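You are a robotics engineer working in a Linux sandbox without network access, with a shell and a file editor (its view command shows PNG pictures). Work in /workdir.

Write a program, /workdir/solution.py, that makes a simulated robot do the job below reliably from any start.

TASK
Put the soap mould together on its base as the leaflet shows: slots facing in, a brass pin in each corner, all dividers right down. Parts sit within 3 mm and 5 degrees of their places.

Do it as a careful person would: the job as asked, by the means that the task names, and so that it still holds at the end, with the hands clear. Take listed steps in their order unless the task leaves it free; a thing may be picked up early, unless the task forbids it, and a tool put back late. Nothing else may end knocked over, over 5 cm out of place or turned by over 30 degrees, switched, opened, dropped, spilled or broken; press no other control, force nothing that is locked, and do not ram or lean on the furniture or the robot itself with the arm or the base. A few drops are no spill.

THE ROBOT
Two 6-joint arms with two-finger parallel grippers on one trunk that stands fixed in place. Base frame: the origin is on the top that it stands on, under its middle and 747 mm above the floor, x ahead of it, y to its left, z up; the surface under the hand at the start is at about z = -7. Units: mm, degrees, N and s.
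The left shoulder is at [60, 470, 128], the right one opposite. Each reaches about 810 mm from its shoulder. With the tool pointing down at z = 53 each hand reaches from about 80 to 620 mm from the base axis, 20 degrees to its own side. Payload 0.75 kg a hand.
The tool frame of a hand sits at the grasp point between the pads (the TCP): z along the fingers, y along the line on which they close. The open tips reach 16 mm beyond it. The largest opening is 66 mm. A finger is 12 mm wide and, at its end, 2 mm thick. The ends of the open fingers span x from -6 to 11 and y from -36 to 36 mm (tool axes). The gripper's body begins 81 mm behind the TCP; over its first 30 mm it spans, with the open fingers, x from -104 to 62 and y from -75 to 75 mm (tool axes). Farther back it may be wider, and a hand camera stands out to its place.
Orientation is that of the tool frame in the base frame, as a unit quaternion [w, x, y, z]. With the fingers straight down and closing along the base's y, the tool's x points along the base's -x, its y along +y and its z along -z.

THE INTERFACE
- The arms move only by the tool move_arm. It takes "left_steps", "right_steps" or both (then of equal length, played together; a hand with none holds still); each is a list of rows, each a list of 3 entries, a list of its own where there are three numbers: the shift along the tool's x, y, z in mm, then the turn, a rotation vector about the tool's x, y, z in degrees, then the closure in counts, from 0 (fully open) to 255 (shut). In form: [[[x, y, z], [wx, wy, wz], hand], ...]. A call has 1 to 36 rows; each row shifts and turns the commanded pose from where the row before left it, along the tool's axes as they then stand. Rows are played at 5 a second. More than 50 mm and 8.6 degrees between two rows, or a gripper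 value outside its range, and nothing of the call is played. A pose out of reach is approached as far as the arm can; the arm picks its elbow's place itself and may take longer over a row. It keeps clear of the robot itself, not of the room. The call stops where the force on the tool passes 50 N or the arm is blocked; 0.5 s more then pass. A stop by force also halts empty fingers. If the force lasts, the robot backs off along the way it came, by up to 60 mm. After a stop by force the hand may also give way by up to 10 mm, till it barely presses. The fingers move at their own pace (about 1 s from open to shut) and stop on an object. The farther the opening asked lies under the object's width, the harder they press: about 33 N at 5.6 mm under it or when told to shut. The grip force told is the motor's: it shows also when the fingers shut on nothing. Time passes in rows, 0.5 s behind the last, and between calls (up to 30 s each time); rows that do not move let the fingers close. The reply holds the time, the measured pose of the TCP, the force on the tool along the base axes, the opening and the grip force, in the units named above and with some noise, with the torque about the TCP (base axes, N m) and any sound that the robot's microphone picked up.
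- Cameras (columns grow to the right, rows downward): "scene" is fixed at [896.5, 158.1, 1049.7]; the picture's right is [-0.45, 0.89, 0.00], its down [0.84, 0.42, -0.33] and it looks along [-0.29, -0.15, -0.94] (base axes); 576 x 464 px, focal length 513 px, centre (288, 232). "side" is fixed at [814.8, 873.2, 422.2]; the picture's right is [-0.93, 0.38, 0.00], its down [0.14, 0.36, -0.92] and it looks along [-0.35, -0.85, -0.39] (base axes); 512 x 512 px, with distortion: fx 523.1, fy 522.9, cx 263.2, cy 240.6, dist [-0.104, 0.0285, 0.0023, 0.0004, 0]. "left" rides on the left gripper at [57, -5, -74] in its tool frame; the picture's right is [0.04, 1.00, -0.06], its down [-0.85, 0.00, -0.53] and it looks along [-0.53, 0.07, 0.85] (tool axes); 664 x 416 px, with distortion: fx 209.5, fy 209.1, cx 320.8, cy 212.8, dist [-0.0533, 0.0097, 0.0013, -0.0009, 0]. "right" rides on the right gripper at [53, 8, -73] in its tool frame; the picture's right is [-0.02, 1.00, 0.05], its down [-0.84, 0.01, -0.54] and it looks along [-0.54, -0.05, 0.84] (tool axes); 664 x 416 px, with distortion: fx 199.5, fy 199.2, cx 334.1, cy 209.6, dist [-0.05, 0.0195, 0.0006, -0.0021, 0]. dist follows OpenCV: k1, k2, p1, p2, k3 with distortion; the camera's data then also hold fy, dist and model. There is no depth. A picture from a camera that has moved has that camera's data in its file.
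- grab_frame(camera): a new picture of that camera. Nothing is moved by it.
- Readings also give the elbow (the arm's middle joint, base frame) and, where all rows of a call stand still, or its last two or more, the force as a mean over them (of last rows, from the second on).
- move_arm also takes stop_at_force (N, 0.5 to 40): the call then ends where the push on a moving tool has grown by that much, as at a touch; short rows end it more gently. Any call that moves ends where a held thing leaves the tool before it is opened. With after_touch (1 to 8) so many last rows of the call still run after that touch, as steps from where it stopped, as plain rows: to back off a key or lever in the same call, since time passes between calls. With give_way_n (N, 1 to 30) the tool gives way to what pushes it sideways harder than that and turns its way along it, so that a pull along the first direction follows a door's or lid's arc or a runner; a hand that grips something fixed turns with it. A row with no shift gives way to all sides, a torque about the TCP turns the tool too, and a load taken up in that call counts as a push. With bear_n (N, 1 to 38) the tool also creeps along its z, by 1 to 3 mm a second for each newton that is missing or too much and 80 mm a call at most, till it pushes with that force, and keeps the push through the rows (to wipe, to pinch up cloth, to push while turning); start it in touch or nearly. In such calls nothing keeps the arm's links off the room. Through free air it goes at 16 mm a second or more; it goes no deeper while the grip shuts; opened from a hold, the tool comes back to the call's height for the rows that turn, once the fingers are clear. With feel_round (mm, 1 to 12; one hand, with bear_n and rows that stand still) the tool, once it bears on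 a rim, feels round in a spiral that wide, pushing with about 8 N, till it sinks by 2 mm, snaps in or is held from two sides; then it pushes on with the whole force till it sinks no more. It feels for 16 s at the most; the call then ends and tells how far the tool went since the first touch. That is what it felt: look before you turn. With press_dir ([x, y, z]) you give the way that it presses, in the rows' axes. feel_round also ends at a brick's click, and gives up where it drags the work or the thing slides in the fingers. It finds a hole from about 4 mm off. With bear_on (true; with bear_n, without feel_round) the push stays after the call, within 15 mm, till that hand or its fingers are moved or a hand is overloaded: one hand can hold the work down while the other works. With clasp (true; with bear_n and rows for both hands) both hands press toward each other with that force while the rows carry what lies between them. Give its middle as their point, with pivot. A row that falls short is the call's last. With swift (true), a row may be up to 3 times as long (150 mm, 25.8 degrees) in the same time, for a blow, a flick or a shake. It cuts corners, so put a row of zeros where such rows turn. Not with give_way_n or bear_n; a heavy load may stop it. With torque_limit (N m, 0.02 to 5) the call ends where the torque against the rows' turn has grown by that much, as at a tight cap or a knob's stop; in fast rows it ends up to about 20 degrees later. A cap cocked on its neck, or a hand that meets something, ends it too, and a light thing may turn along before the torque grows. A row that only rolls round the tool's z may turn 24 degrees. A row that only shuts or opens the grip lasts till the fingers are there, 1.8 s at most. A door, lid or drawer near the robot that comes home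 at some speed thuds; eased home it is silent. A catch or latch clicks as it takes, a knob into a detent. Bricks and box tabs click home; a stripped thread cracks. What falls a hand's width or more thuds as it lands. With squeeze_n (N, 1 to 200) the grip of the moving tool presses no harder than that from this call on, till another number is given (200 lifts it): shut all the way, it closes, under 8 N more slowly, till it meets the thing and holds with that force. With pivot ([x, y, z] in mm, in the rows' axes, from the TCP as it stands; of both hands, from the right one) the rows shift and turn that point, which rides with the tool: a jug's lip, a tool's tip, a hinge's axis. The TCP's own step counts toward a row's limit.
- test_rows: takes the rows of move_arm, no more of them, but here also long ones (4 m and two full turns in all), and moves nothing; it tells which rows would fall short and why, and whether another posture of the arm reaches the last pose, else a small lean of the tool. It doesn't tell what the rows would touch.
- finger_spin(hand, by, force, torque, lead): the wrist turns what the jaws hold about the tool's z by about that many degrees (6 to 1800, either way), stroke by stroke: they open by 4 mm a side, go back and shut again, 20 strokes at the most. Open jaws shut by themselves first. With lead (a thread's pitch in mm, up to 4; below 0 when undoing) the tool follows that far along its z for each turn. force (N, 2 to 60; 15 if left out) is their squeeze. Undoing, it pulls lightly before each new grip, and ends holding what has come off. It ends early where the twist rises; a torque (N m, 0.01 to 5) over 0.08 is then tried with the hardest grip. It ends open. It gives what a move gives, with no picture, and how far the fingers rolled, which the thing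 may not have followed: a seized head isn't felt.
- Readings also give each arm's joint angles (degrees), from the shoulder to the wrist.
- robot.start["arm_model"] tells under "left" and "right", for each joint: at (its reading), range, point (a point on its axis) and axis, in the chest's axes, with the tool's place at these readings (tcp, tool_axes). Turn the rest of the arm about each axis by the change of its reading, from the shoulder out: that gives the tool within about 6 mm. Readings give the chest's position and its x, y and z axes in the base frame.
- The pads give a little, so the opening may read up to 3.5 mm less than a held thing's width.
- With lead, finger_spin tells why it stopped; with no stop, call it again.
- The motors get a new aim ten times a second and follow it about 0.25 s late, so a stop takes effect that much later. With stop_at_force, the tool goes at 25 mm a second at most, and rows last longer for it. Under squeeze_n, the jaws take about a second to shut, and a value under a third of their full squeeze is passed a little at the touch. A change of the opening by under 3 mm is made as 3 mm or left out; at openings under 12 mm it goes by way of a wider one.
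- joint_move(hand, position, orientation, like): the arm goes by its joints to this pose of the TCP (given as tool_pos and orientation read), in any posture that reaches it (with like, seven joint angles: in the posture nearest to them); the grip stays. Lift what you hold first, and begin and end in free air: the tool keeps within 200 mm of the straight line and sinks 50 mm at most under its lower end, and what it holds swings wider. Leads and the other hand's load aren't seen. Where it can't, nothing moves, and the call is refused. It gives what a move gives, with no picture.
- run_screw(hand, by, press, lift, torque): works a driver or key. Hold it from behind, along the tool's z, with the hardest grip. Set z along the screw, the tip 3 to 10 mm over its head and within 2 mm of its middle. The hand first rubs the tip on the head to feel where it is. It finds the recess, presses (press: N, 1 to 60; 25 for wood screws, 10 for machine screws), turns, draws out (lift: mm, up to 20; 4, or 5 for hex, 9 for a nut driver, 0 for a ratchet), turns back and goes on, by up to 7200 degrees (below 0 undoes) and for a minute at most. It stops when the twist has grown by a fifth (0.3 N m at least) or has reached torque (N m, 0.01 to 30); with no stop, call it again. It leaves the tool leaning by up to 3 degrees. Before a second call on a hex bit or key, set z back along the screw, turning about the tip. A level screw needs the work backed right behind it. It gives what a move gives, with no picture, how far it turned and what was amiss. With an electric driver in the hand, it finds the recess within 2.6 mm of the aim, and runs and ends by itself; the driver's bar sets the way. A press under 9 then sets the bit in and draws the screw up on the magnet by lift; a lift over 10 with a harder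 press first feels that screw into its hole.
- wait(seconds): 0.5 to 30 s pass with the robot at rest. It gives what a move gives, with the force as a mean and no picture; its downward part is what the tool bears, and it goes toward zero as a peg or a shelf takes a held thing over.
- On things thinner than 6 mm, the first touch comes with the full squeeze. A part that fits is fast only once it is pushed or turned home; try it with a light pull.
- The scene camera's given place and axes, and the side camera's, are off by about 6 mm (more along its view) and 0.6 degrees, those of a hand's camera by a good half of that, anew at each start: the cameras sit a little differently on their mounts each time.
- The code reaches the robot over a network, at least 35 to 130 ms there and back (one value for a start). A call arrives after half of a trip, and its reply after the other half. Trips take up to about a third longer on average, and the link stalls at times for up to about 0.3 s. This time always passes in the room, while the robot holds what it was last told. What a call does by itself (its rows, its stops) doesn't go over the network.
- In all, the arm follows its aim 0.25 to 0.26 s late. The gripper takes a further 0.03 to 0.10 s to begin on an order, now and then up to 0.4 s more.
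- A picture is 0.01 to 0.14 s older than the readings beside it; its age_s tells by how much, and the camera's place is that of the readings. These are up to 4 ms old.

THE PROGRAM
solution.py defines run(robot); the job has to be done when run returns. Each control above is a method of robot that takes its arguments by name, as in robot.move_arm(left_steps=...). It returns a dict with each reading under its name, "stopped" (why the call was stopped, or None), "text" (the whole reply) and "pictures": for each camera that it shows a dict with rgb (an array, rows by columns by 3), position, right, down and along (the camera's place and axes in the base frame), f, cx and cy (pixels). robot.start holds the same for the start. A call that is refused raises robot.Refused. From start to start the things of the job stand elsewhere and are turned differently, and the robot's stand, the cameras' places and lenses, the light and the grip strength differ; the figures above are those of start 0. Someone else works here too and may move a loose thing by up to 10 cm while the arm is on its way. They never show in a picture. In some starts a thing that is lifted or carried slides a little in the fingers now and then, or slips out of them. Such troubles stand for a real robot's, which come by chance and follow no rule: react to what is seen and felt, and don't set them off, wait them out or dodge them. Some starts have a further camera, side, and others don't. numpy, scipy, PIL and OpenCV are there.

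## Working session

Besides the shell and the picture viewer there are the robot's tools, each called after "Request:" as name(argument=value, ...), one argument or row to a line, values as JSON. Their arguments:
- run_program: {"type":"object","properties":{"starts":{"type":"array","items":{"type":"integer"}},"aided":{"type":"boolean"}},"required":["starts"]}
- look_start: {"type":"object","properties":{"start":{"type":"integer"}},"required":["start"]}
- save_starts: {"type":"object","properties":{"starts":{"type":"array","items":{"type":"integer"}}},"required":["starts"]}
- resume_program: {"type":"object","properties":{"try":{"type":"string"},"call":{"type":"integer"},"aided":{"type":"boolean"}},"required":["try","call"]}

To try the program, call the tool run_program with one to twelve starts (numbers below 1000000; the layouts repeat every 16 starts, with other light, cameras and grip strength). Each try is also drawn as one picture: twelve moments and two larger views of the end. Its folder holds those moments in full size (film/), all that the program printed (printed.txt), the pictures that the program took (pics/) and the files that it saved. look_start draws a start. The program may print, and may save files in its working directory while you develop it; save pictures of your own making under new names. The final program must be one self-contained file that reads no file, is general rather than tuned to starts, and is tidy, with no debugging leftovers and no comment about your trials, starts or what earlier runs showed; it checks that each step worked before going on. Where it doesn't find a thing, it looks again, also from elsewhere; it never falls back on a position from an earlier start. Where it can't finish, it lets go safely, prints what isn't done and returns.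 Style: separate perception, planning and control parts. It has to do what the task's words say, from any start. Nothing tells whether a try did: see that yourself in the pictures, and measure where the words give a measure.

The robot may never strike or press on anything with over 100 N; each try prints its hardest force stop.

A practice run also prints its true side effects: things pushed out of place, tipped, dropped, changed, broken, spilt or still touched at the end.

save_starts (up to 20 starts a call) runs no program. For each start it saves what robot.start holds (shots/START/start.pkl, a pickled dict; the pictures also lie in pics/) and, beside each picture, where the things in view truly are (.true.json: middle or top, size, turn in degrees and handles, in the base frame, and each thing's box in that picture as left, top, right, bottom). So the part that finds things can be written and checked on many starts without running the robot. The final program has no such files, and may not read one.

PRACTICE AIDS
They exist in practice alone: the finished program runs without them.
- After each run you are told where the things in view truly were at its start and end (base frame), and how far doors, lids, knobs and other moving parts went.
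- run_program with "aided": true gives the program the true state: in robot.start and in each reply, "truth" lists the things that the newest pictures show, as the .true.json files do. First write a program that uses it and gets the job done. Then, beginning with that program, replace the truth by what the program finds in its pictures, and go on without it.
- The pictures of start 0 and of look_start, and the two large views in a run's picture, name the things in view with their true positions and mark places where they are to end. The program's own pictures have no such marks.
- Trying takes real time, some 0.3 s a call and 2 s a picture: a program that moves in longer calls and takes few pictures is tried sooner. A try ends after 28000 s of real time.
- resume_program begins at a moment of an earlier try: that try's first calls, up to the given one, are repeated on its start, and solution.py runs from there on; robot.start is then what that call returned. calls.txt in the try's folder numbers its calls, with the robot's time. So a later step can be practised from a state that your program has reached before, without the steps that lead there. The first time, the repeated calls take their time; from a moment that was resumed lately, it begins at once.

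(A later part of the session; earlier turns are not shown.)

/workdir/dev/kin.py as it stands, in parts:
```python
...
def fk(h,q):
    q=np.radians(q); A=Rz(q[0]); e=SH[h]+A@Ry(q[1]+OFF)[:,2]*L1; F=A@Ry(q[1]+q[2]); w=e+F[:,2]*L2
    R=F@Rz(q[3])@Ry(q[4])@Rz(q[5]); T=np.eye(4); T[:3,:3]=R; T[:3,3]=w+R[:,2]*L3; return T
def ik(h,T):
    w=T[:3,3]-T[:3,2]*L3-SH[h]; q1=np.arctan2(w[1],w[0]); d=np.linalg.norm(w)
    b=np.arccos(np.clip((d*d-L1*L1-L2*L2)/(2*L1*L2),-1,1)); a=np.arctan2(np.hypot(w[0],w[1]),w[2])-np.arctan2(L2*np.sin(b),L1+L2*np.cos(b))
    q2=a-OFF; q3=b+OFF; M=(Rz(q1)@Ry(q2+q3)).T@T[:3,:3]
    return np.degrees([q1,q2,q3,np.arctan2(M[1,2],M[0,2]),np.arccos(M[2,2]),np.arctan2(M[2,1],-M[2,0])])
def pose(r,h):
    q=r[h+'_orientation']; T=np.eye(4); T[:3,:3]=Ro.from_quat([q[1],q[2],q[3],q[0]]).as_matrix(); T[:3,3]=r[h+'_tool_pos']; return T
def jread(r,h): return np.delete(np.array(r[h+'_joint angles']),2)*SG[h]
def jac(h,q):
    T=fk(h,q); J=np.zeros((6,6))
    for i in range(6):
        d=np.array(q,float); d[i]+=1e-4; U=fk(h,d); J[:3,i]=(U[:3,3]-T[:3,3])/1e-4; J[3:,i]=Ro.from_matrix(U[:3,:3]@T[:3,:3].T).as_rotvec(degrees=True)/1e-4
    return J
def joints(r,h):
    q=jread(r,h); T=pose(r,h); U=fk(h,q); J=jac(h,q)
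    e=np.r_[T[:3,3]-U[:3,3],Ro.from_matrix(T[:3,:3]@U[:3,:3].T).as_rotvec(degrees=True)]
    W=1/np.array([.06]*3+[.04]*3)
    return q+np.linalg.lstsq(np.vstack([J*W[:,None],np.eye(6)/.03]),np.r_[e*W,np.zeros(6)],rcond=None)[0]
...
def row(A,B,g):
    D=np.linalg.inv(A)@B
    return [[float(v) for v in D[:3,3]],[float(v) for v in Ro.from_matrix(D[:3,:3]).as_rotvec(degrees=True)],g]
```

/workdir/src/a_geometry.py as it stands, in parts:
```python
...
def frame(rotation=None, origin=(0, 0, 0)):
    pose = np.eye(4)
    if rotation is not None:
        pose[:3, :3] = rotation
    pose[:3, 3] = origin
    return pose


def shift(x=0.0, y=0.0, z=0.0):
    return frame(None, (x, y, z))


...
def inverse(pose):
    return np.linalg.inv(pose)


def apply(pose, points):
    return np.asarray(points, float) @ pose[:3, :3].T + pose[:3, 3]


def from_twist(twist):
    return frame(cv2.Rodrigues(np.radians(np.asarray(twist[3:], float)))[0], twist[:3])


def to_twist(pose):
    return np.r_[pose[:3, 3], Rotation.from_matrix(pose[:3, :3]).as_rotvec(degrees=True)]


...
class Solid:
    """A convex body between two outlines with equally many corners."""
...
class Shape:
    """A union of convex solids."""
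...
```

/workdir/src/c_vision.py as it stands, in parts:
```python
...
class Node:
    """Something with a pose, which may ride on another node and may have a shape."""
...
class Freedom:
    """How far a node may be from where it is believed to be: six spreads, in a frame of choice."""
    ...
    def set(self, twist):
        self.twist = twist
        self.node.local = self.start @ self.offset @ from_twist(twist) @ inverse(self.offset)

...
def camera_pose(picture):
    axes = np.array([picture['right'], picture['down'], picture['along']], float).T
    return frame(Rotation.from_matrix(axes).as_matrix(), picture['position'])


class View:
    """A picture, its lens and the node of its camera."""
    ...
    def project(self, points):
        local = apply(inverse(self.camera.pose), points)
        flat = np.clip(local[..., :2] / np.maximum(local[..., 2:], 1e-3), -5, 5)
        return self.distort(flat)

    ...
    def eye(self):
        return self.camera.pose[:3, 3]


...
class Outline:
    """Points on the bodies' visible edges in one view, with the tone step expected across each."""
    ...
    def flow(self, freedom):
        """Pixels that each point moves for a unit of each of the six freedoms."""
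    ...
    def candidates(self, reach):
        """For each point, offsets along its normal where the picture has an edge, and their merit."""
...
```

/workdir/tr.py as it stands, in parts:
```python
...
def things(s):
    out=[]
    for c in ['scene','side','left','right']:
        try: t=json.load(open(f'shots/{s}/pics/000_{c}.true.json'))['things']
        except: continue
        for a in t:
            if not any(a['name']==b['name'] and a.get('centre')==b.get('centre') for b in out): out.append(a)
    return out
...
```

View /workdir/v/a.png

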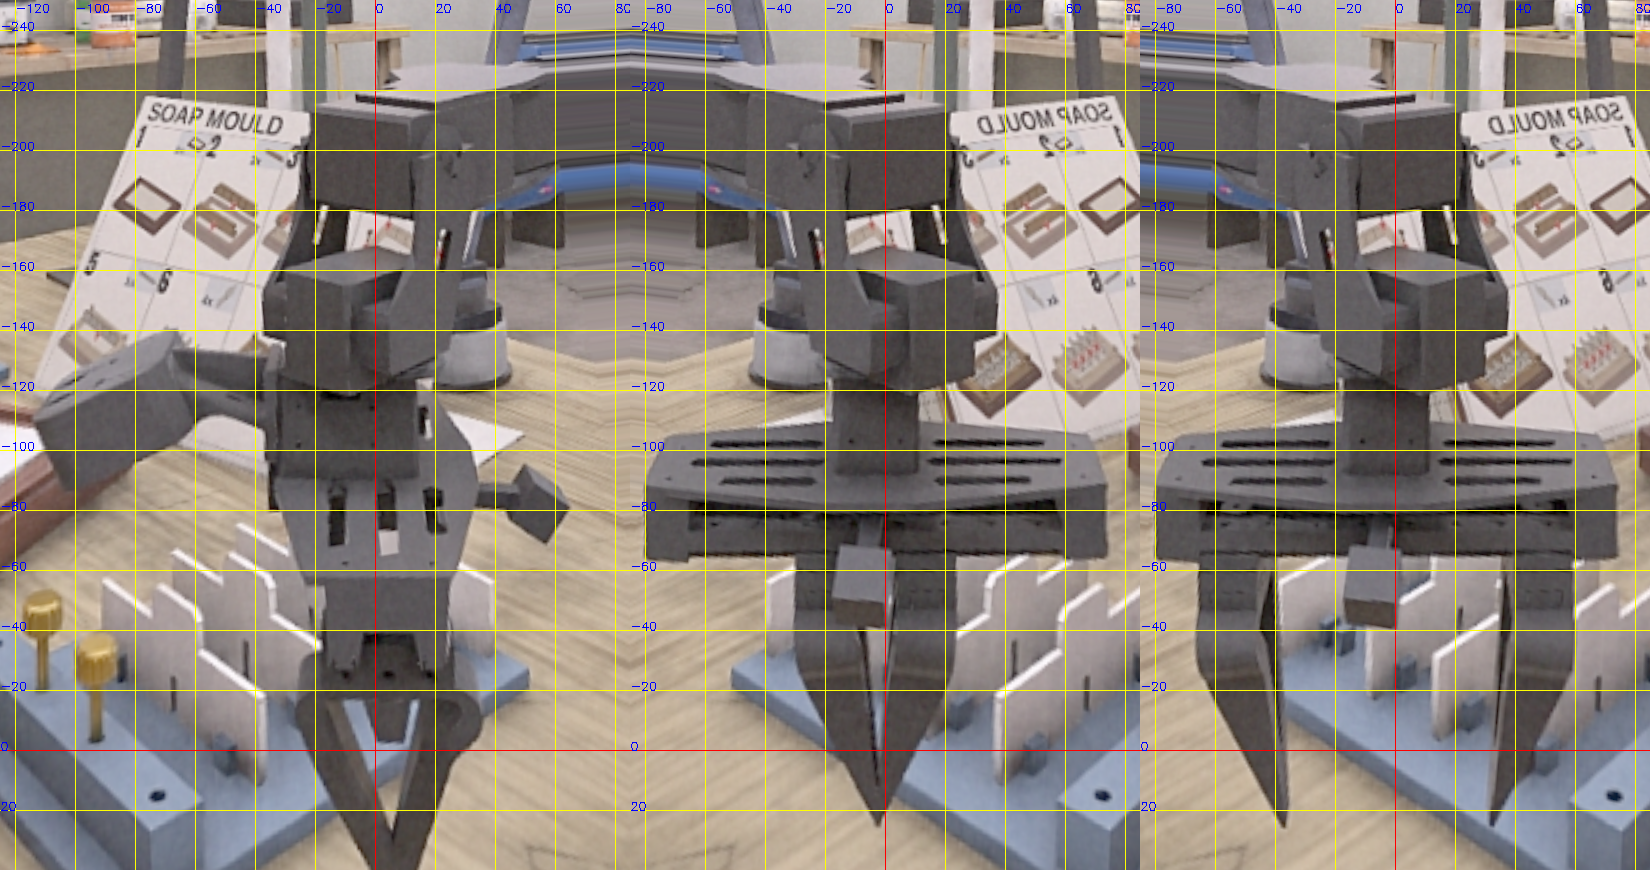

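View /workdir/v/b.png

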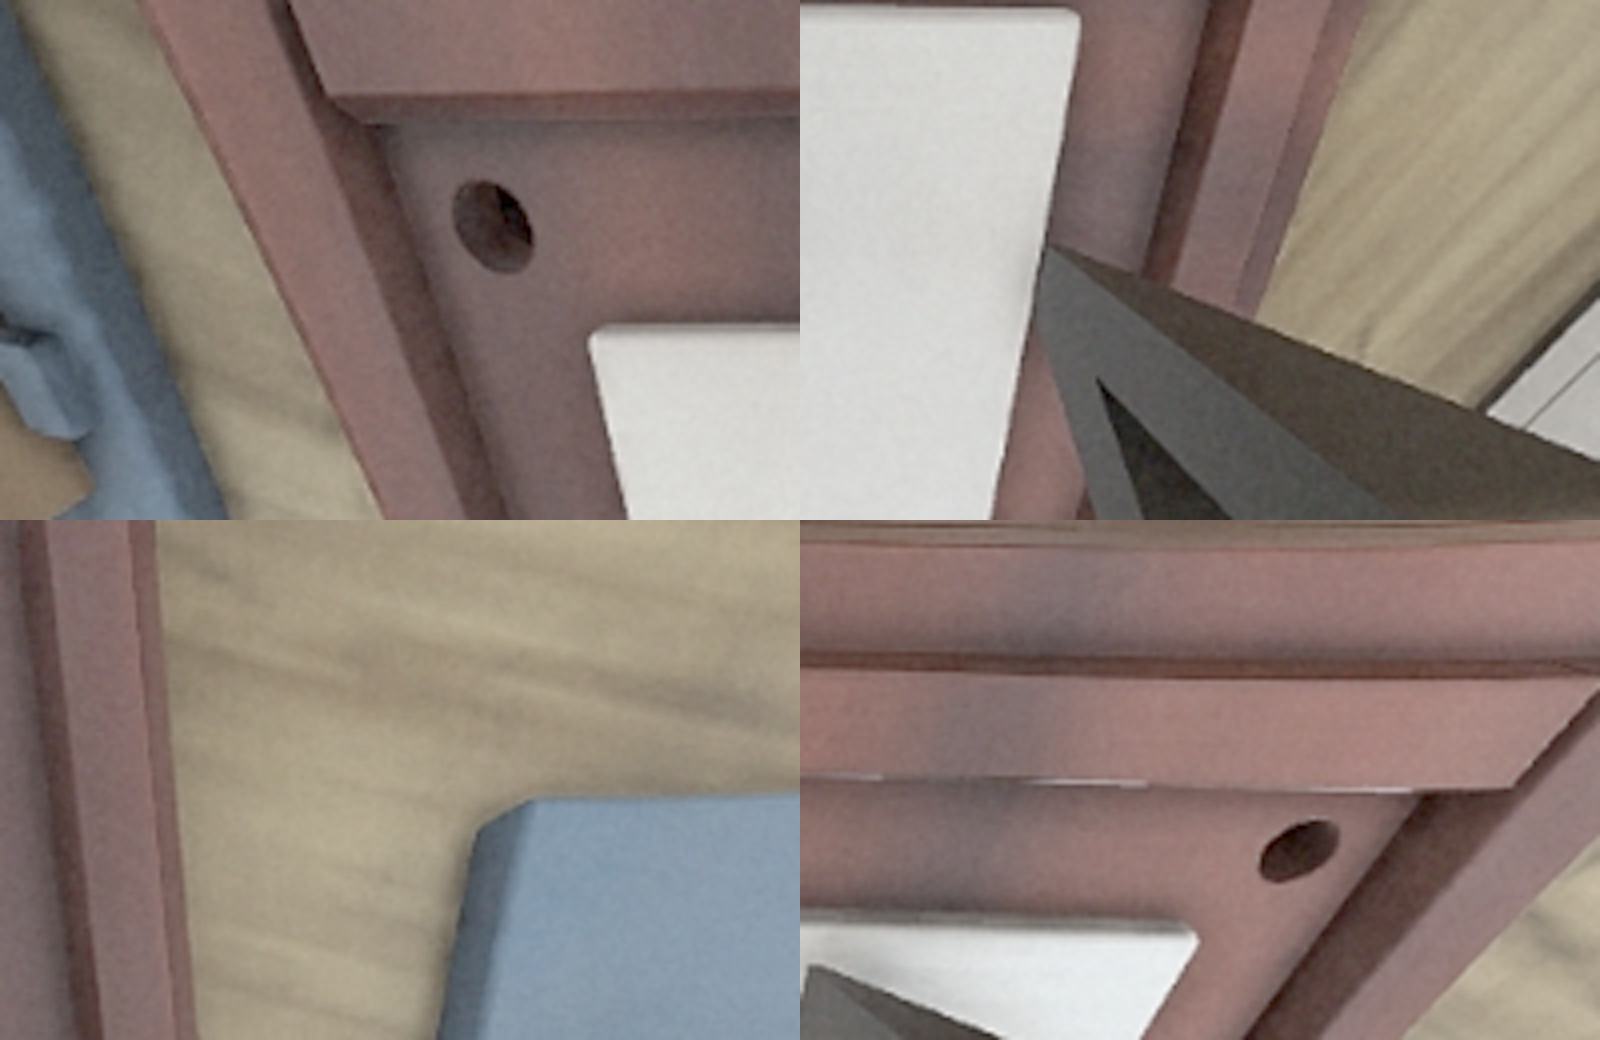

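```bash
cd /workdir && cat > dev/fitfinger.py <<'E'
from fitgeo import *
from kin import pose
import os
F0=dict(x0=-2,x1=6,t=2,yi=0,zt=16,X0=-23,X1=27,gi=5,go=26,dx=0)
def fingers(p,w):
    g=type('G',(),p); so=[]
    for k in(1,-1):
        ring=lambda x0,x1,a,b,z:[(x0+k*g.dx,k*(w/2+a),z),(x1+k*g.dx,k*(w/2+a),z),(x1+k*g.dx,k*(w/2+b),z),(x0+k*g.dx,k*(w/2+b),z)]
        so.append(Solid(ring(g.x0,g.x1,g.yi,g.t,g.zt),ring(g.X0,g.X1,g.gi,g.go,-40),BLACK))
    return Shape(so)
V=[]
def add(p,r,h):
    T=pose(r,h); return View(p,None),r[h+'_width'],T,inverse(T)@camera_pose(p)
for st in os.listdir('shots'):
    d=pickle.load(open(f'shots/{st}/start.pkl','rb'))
    for h in('left','right'): V.append([add(d['pictures'][h],d,h)])
for st in(0,3,15):
    L=pickle.load(open(f'runs/008_start{st}/log.pkl','rb'))
    for h in('left','right'): V.append([add(e['pics'][h],e['r'],h) for e in L if h in e.get('pics',{})][:12])
G=[]
for grp in V:
    tool=Node('tool',grp[0][2]); cam=Node('cam',grp[0][2]@grp[0][3],parent=tool); G.append((tool,Freedom(cam,[2,2,2.5,.25,.25,.25]),grp))
    for v,*_ in grp: v.camera=cam
P=dict(F0);keys=list(P)
for it,width in enumerate([8,6,4,3,2,1.5,1,1]):
    Hs=np.eye(len(keys))/25; gs=np.array([F0[k]-P[k] for k in keys])/25; back=[];sup=[]
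    for tool,f,grp in G:
        K=len(keys); H=np.zeros((6+K,6+K)); g=np.zeros(6+K); H[:6,:6]=np.diag(f.spread**-2); g[:6]=-f.twist/f.spread**2
        for v,wd,T,_ in grp:
            tool.pose=T; tool.shape=fingers(P,wd); o=Outline(v,[tool],spacing=2)
            D=np.stack([(fingers({**P,k:P[k]+.01},wd).edges[:,:2]-tool.shape.edges[:,:2])/.01 for k in keys],2)
            off,mer,nor=o.candidates(np.ceil(2.5*width)); vote=mer*np.exp(-.5*(off/width)**2); pk=np.arange(len(o)),vote.argmax(1); w=vote[pk]/(vote[pk]+.15)
            x=apply(inverse(T),o.points); w=w*(x[:,2]>-25)*.3; sup.append(w[x[:,2]>-25].mean()/.3); a=tool.shape.edges[:,0]; d=tool.shape.edges[:,1]-a
            t=np.clip(((x[:,None]-a)*d).sum(2)/(d*d).sum(1),0,1); e=np.linalg.norm(x[:,None]-a-t[...,None]*d,axis=2).argmin(1); t=t[np.arange(len(e)),e][:,None,None]
            dx=(D[e,0]*(1-t)+D[e,1]*t)@T[:3,:3].T; X=o.points[:,None]
            J=np.hstack([np.einsum('nkc,nc->nk',o.flow(f),nor),((v.project(X+.01*dx)-v.project(X))*100*nor[:,None]).sum(2)])
            H+=(J.T*w)@J; g+=J.T@(w*off[pk])
        A=np.linalg.inv(H[:6,:6]); Hs+=H[6:,6:]-H[6:,:6]@A@H[:6,6:]; gs+=g[6:]-H[6:,:6]@A@g[:6]; back.append((f,A@g[:6],A@H[:6,6:]))
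    dp=np.linalg.solve(Hs,gs)
    for k,d in zip(keys,dp): P[k]+=d
    for f,a,B in back: f.set(f.twist+a-B@dp)
    print(round(np.mean(sup),2),{k:round(float(v),1) for k,v in P.items()})
tw=np.array([f.twist for _,f,_ in G]); print(tw.mean(0),tw.std(0)); print(tw[-6:])
m=np.array([g[2][0][3][:3,3] for g in G]); print(m.min(0),m.max(0))
E
cat > dev/fitkin.py <<'E'
from fitgeo import *
import kin
from kin import pose,fk,jread,joints,jac
R=[(h,e['r']) for st in(0,3,15) for e in pickle.load(open(f'runs/008_start{st}/log.pkl','rb')) for h in e['qc'] if e['tag']=='rnd' and h in e.get('pics',{})]
def res(x):
    kin.L1,kin.L2,kin.L3,kin.OFF=x[:4]; 
    return np.concatenate([to_twist(inverse(shift(0,0,x[4]+r['chest position'][2]-127.9)@fk(h,jread(r,h))@from_twist([x[5],x[6],0,*x[7:10]]))@pose(r,h))*[1,1,1,5,5,5] for h,r in R])
o=least_squares(res,[306,300,199.7,.197,0,0,0,0,0,0]); print(o.x,np.degrees(o.x[3]),o.fun.reshape(-1,6).std(0)); res(o.x)
D=pickle.load(open('v/geo2.pkl','rb'))
for st in D:
  for h in('left','right'):
    V=[(joints(e['r'],h),e['qc'][h],pose(e['r'],h),camera_pose(p),T,e) for hh,e,p,T in D[st]['views'] if hh==h]
    A=[];b=[];Js=[]
    for q,qc,Tt,Tc,T,e in V:
        J=jac(h,q); c=Tc[:3,3]; Jc=J.copy(); Jc[:3]+=np.cross(J[3:].T,c-Tt[:3,3]).T*np.pi/180
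        err=np.r_[T[:3,3]-c,Rotation.from_matrix(T[:3,:3]@Tc[:3,:3].T).as_rotvec(degrees=True)]
        Jm=J[:3]+np.cross(J[3:].T,-Tt[:3,2]*100).T*np.pi/180; grav=-Jm[2]*180/np.pi/np.array([1,500,300,100,100,100])
        M=np.zeros((6,6)); M[:3,:3]=M[3:,3:]=Tc[:3,:3]
        A.append(np.hstack([Jc,M,(Jc*grav)[:,1:5],np.eye(6)[:,:3]])); b.append(err); Js.append(Jc)
    A=np.array(A);b=np.array(b); W=np.array([1,1,1,3,3,3.]); print(st,h,'raw',np.sqrt((b**2).mean(0)))
    for cols in(np.r_[0:12,16:19],np.r_[0:19]):
        pr=np.r_[[2]*6,2,2,2,.3,.3,.3,[2]*4,[.5]*3][cols]; w=np.ones(len(b))
        for _ in range(5):
            a=(A[:,:,cols]*W[:,None]*w[:,None,None]).reshape(-1,len(cols)); x=np.linalg.solve(a.T@a+np.diag(pr**-2.),a.T@(b*W*w[:,None]).ravel()); r=b-A[:,:,cols]@x; w=1/np.sqrt(1+((r*W)**2).sum(1)/16)
        print('  ',x,'res',1.48*np.median(np.abs(r),0))
    if st==0:
        rq=np.array([np.linalg.solve(J,e) for J,e in zip(Js,r)]); print('   joint res',rq.std(0)); dq=np.sign(np.diff([v[1] for v in V],axis=0)); print('   backlash',(rq[1:]*dq).mean(0))
        for i,v in enumerate(V):
            if v[5]['tag']=='back': print('   back',rq[i])
E
export OMP_NUM_THREADS=1; python3 dev/fitfinger.py & python3 dev/fitkin.py > v/k.txt; wait; cat v/k.txt
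```

```text
0.62 {'x0': 0.2, 'x1': 8.2, 't': 1.0, 'yi': -1.2, 'zt': 13.3, 'X0': -22.4, 'X1': 23.1, 'gi': 5.4, 'go': 22.6, 'dx': -0.1}
0.67 {'x0': -1.3, 'x1': 8.1, 't': 0.8, 'yi': -0.6, 'zt': 14.9, 'X0': -20.7, 'X1': 21.1, 'gi': 4.7, 'go': 22.5, 'dx': -0.1}
0.67 {'x0': -1.4, 'x1': 8.3, 't': 0.7, 'yi': -0.7, 'zt': 14.6, 'X0': -20.4, 'X1': 20.1, 'gi': 4.5, 'go': 23.3, 'dx': -0.1}
0.67 {'x0': -1.5, 'x1': 8.3, 't': 0.8, 'yi': -0.6, 'zt': 14.6, 'X0': -20.0, 'X1': 19.9, 'gi': 4.3, 'go': 23.3, 'dx': -0.0}
0.66 {'x0': -1.6, 'x1': 8.3, 't': 0.8, 'yi': -0.5, 'zt': 14.5, 'X0': -19.8, 'X1': 19.7, 'gi': 4.2, 'go': 23.5, 'dx': -0.0}
0.66 {'x0': -1.6, 'x1': 8.3, 't': 0.7, 'yi': -0.5, 'zt': 14.5, 'X0': -19.6, 'X1': 19.7, 'gi': 4.1, 'go': 23.6, 'dx': -0.0}
0.65 {'x0': -1.5, 'x1': 8.4, 't': 0.7, 'yi': -0.5, 'zt': 14.4, 'X0': -19.5, 'X1': 19.7, 'gi': 4.1, 'go': 23.5, 'dx': -0.0}
0.65 {'x0': -1.5, 'x1': 8.3, 't': 0.7, 'yi': -0.5, 'zt': 14.4, 'X0': -19.4, 'X1': 19.7, 'gi': 4.0, 'go': 23.5, 'dx': -0.0}
[-0.32  0.    0.04 -0.   -0.01 -0.  ] [1.75 2.35 3.73 0.08 0.08 0.17]
[[-0.15  1.87  2.03  0.07 -0.13 -0.09]
 [-3.07 -1.34  1.43  0.07  0.13 -0.16]
 [-0.53  0.11 -1.72  0.02 -0.13  0.1 ]
 [ 1.86 -3.71  8.28 -0.15  0.41 -0.15]
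 [-0.12  2.21  0.97  0.14  0.02 -0.07]
 [-1.75  0.47 -3.32  0.12 -0.02  0.17]]
[ 42.88  -9.22 -75.34] [ 56.96   9.32 -67.62]
[305.74 300.13 199.7    0.2    0.24  -0.12   0.03  -0.01  -0.06   0.  ] 11.212157471392594 [0.28 0.24 0.31 0.29 0.29 0.34]
0 left raw [2.27 2.12 1.06 0.58 1.2  0.49]
   [-0.35 -0.54  0.71  0.6  -1.38 -0.75 -0.29  0.39  0.76 -0.16  0.08  0.03 -1.1   0.19 -0.15] res [0.29 0.46 0.55 0.11 0.08 0.03]
   [-0.35 -0.94  1.12  0.61 -1.33 -0.75 -0.35  0.29  0.97 -0.16  0.07  0.02  0.32 -0.31  0.31 -0.16 -0.89  0.1  -0.17] res [0.31 0.57 0.47 0.1  0.04 0.03]
   joint res [0.04 0.11 0.26 0.08 0.16 0.11]
   backlash [ 0.02 -0.03  0.02  0.   -0.01 -0.  ]
   back [-0.   -0.1   0.16 -0.07 -0.15  0.01]
   back [ 0.   -0.07  0.1  -0.12 -0.12 -0.03]
   back [-0.09  0.02 -0.07  0.2   0.1  -0.21]
   back [-0.03  0.03 -0.09 -0.02  0.07 -0.05]
0 right raw [3.38 3.01 2.26 0.68 0.36 0.83]
   [ 0.07  0.37 -0.64 -0.26  1.03 -0.62 -2.83 -2.42  1.47  0.02 -0.11 -0.01  0.49  0.09  0.12] res [0.19 0.19 0.24 0.04 0.06 0.04]
   [ 0.07  0.62 -0.62 -0.26  1.04 -0.63 -2.83 -2.36  1.4   0.02 -0.11 -0.01 -0.22 -0.05 -0.04 -0.02  0.38  0.1   0.15] res [0.22 0.2  0.13 0.04 0.04 0.04]
   joint res [0.03 0.05 0.08 0.07 0.07 0.07]
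   backlash [-0.01 -0.    0.02 -0.02  0.    0.02]
   back [-0.04  0.05 -0.08  0.2   0.07 -0.14]
   back [-0.02  0.05 -0.1   0.12  0.05 -0.12]
   back [ 0.03  0.01 -0.05 -0.08  0.09  0.12]
   back [ 0.    0.06 -0.11 -0.09  0.1   0.04]
3 left raw [3.42 5.47 3.91 2.8  2.32 3.37]
   [-1.25 -0.08  0.21  3.07 -0.8   1.91 -0.5  -0.47 -2.83 -0.09  0.    0.06 -0.87 -0.43 -0.08] res [0.36 0.62 0.32 0.14 0.17 0.08]
   [-1.25 -0.17  0.27  3.07 -0.8   1.91 -0.5  -0.59 -2.64 -0.08  0.    0.06  0.06 -0.04  0.24  0.05 -0.79 -0.45 -0.06] res [0.32 0.6  0.29 0.14 0.16 0.08]
3 right raw [4.18 4.47 7.85 1.71 0.77 2.58]
   [-0.2  -0.09  0.18  0.74 -0.56  2.57  2.54 -3.73  7.37 -0.23 -0.05 -0.03 -0.48 -0.37 -0.45] res [0.32 0.33 0.15 0.05 0.1  0.08]
   [-0.2  -0.19  0.09  0.74 -0.52  2.57  2.54 -3.68  7.33 -0.24 -0.05 -0.03  0.1   0.1  -0.03 -0.21 -0.43 -0.38 -0.47] res [0.36 0.3  0.21 0.04 0.1  0.08]
15 left raw [2.35 3.6  1.8  0.9  1.02 2.56]
   [ 0.69 -0.   -0.07 -1.71  0.47  3.56 -0.55  1.58  0.04  0.12  0.07  0.16  0.46  0.27  0.17] res [0.32 0.58 0.34 0.15 0.14 0.11]
   [ 0.69 -0.02 -0.33 -1.71  0.47  3.56 -0.53  1.54  0.12  0.12  0.08  0.16  0.02  0.22 -0.04  0.1   0.41  0.29  0.17] res [0.31 0.59 0.39 0.16 0.13 0.11]
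15 right raw [5.26 4.97 3.98 1.71 2.34 2.57]
   [ 0.84 -0.35  0.63 -1.66 -1.61 -1.98 -1.85 -0.32 -3.59  0.02 -0.   -0.   -1.55  0.06 -0.35] res [0.38 0.51 0.68 0.07 0.16 0.09]
   [ 0.86 -1.1   0.66 -1.68 -1.62 -1.93 -1.84 -0.48 -3.36  0.01 -0.    0.    0.64  0.05  0.14  0.02 -1.24  0.04 -0.43] res [0.45 0.53 0.55 0.1  0.09 0.09]
```

```bash
cd /workdir
cat > dev/pincases.py <<'E'
from fitgeo import *
ims=[]
for st in (2,20,36,5,21,7,9,10,27,12,38,29):
    d=pickle.load(open(f'shots/{st}/start.pkl','rb')); P=np.array([a['centre'] for a in things(st) if 'pin' in a['name']]); row=[]
    for c in('scene','side'):
        p=d['pictures'][c]; v=View(p,Node('c',camera_pose(p))); m=(P.min(0)+P.max(0))/2; u=v.project(m[None])[0]; k=280/(260*p['f']/np.linalg.norm(m-v.eye))
        row.append(cv2.warpAffine(p['rgb'][...,::-1],np.array([[k,0,140-k*u[0]],[0,k,120-k*u[1]]]),(280,240),flags=cv2.INTER_CUBIC))
    im=np.hstack(row); cv2.putText(im,str(st),(3,20),0,.7,(0,0,255),2); ims.append(im)
cv2.imwrite('v/a.png',np.vstack([np.hstack(ims[i:i+3]) for i in range(0,12,3)]))
E
python3 dev/pincases.py
cat > dev/fitctl.py <<'E'
from fitgeo import *
from kin import pose,fk,jread,joints,jac,ik
for st in(0,3,15):
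  L=pickle.load(open(f'runs/008_start{st}/log.pkl','rb')); d0=pickle.load(open(f'shots/{st}/start.pkl','rb'))
  for h in('left','right'):
    E=[e for e in L if h in e['qc']]; C=np.array([e['qc'][h] for e in E]); Q=np.array([joints(e['r'],h) for e in E]); dq=np.diff(C,axis=0); ok=np.abs(dq)>2; sg=np.sign(dq); C=C[1:];Q=Q[1:];E=E[1:]
    T0=fk(h,joints(d0,h))
    def cmd(x): return np.array([ik(h,T0@from_twist(x[:6])@inverse(T0)@fk(h,c)) for c in C])
    def res(x): return np.r_[((Q-cmd(x)+sg*x[6:12]-np.r_[0,x[12:14],0,0,0])*ok).ravel(),x[:3]*.01]
    o=least_squares(res,np.zeros(14),loss='soft_l1',f_scale=.2); print(st,h,'C',o.x[:6],'vert',to_twist(inverse(T0)@frame(np.diag([-1,1,-1.]),T0[:3,3]))[3:],'play',o.x[6:12],'sag',o.x[12:],'res',o.fun[:-3].reshape(-1,6).std(0))
    tau=np.array([(jac(h,q)*np.r_[[.0573]*3,1,1,1][:,None]).T@np.r_[e['r'][h+'_ft_force'],e['r'][h+'_torque']] for q,e in zip(Q,E)]); dd=Q-cmd(o.x)
    print('   fric Nm',(tau*sg*ok).sum(0)/ok.sum(0),'K Nm/deg',np.array([np.polyfit(dd[:,j],tau[:,j],1)[0] for j in range(6)]),'mean',tau.mean(0))
L=pickle.load(open('runs/005_start0/log.pkl','rb'));h='right'
for e in L[-16:-4]:
    q=joints(e['r'],h); print(q-e['qc'][h],(jac(h,q)*np.r_[[.0573]*3,1,1,1][:,None]).T@np.r_[e['r'][h+'_ft_force'],e['r'][h+'_torque']])
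E
python3 dev/fitctl.py
```

```text
0 left C [  0.14  -0.24 -10.39   0.89  -1.14  -0.13] vert [ 0.46 -0.49 -0.1 ] play [0.14 1.09 0.31 0.19 0.22 0.29] sag [1.53 0.66] res [0.06 0.2  0.25 0.13 0.18 0.17]
   fric Nm [-0.07  0.22 -1.64 -0.06 -0.01 -0.01] K Nm/deg [ 0.13 -0.17  2.63  0.1  -0.53  0.04] mean [-0.08  0.2  -0.62 -0.07 -0.52 -0.01]
0 right C [ 0.42 -1.19 -9.17 -1.09 -0.67  0.07] vert [-0.86 -0.64  0.01] play [0.15 0.95 0.39 0.13 0.21 0.22] sag [1.19 0.42] res [0.05 0.17 0.13 0.13 0.13 0.13]
   fric Nm [-0.11  0.2  -1.99  0.   -0.18 -0.02] K Nm/deg [ 1.14 -0.29  4.59  0.17  2.75  0.09] mean [-0.04  0.18 -0.54  0.06 -0.31  0.  ]
3 left C [ 0.71  0.29 -6.11  0.64 -0.98 -0.02] vert [ 0.38 -0.47 -0.12] play [0.18 1.1  0.41 0.29 0.2  0.25] sag [1.4  0.68] res [0.04 0.17 0.17 0.11 0.15 0.16]
   fric Nm [-0.02  0.37 -2.06 -0.04  0.07 -0.02] K Nm/deg [ 0.23 -0.37  3.12  0.18  1.8   0.02] mean [ 0.02  0.17 -0.8  -0.04 -0.68 -0.01]
3 right C [-0.69  0.61 -6.03  0.61 -0.78  0.04] vert [ 1.03 -1.9  -0.02] play [0.1  1.   0.37 0.24 0.22 0.21] sag [1.23 0.45] res [0.05 0.17 0.11 0.13 0.13 0.15]
   fric Nm [-0.16  0.06 -1.73 -0.01 -0.25 -0.02] K Nm/deg [ 0.11 -0.07  3.8  -0.07  0.05  0.03] mean [-0.14  0.12 -0.62 -0.02 -0.33 -0.01]
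15 left C [ 0.11 -0.69 -8.34  0.53 -1.2   0.05] vert [ 0.33 -0.78 -0.03] play [0.17 1.13 0.48 0.27 0.17 0.21] sag [1.41 0.61] res [0.05 0.19 0.21 0.1  0.17 0.15]
   fric Nm [-0.09  0.41 -2.24 -0.06 -0.   -0.01] K Nm/deg [ 0.33 -0.42  3.36  0.17  1.01  0.02] mean [ 0.    0.19 -0.75 -0.03 -0.59 -0.  ]
15 right C [  0.03  -1.33 -10.06  -1.09  -0.59   0.08] vert [-0.79 -0.53  0.13] play [0.15 0.98 0.45 0.19 0.25 0.22] sag [1.12 0.42] res [0.04 0.15 0.13 0.16 0.12 0.12]
   fric Nm [-0.07  0.3  -1.95  0.   -0.22 -0.02] K Nm/deg [ 1.15 -0.38  3.26  0.01 -0.39  0.05] mean [-0.06  0.14 -0.68  0.05 -0.36  0.  ]
[ 0.02  1.51 -0.1   0.31  0.01  0.01] [-0.09  0.39 -0.55 -0.05 -0.69 -0.02]
[ 0.01  0.52 -0.38  0.37  0.34 -0.05] [-0.13 -3.78 -3.72 -0.09 -1.35 -0.  ]
[ 0.02  0.04 -0.5   0.36  0.48 -0.13] [ 0.31 -4.99 -3.79  0.03 -0.88 -0.02]
[ 0.02 -0.24 -0.86  0.29  0.71 -0.15] [ 0.26 -5.45 -3.86  0.06 -0.73 -0.01]
[ 0.02 -0.74 -0.91  0.31  0.69 -0.24] [ 0.19 -7.45 -4.35 -0.   -0.27  0.  ]
[ 0.05 -1.27 -0.93  0.24  0.79 -0.08] [ 0.24 -8.64 -4.78 -0.01 -0.1  -0.02]
[ 0.05 -1.73 -1.08  0.22  0.87 -0.12] [-0.27 -9.14 -4.44 -0.17  0.35 -0.03]
[-0.12 -1.26 -1.77  0.03 -0.33 -0.07] [-0.55 -8.4  -8.17 -0.33 -3.1   0.  ]
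[-0.21 -1.33 -1.51 -0.08 -0.44 -0.14] [-0.91 -8.65 -8.28 -0.48 -3.02  0.01]
[-0.34 -1.   -1.3  -0.16 -0.59 -0.02] [-1.17 -7.06 -8.05 -0.53 -3.3   0.04]
[-0.46 -0.9  -1.5  -0.16 -0.71  0.02] [-1.18 -7.16 -8.63 -0.58 -3.62  0.01]
[-0.52 -0.93 -1.48 -0.12 -0.65 -0.11] [-1.08 -7.02 -8.84 -0.51 -3.75  0.04]
```

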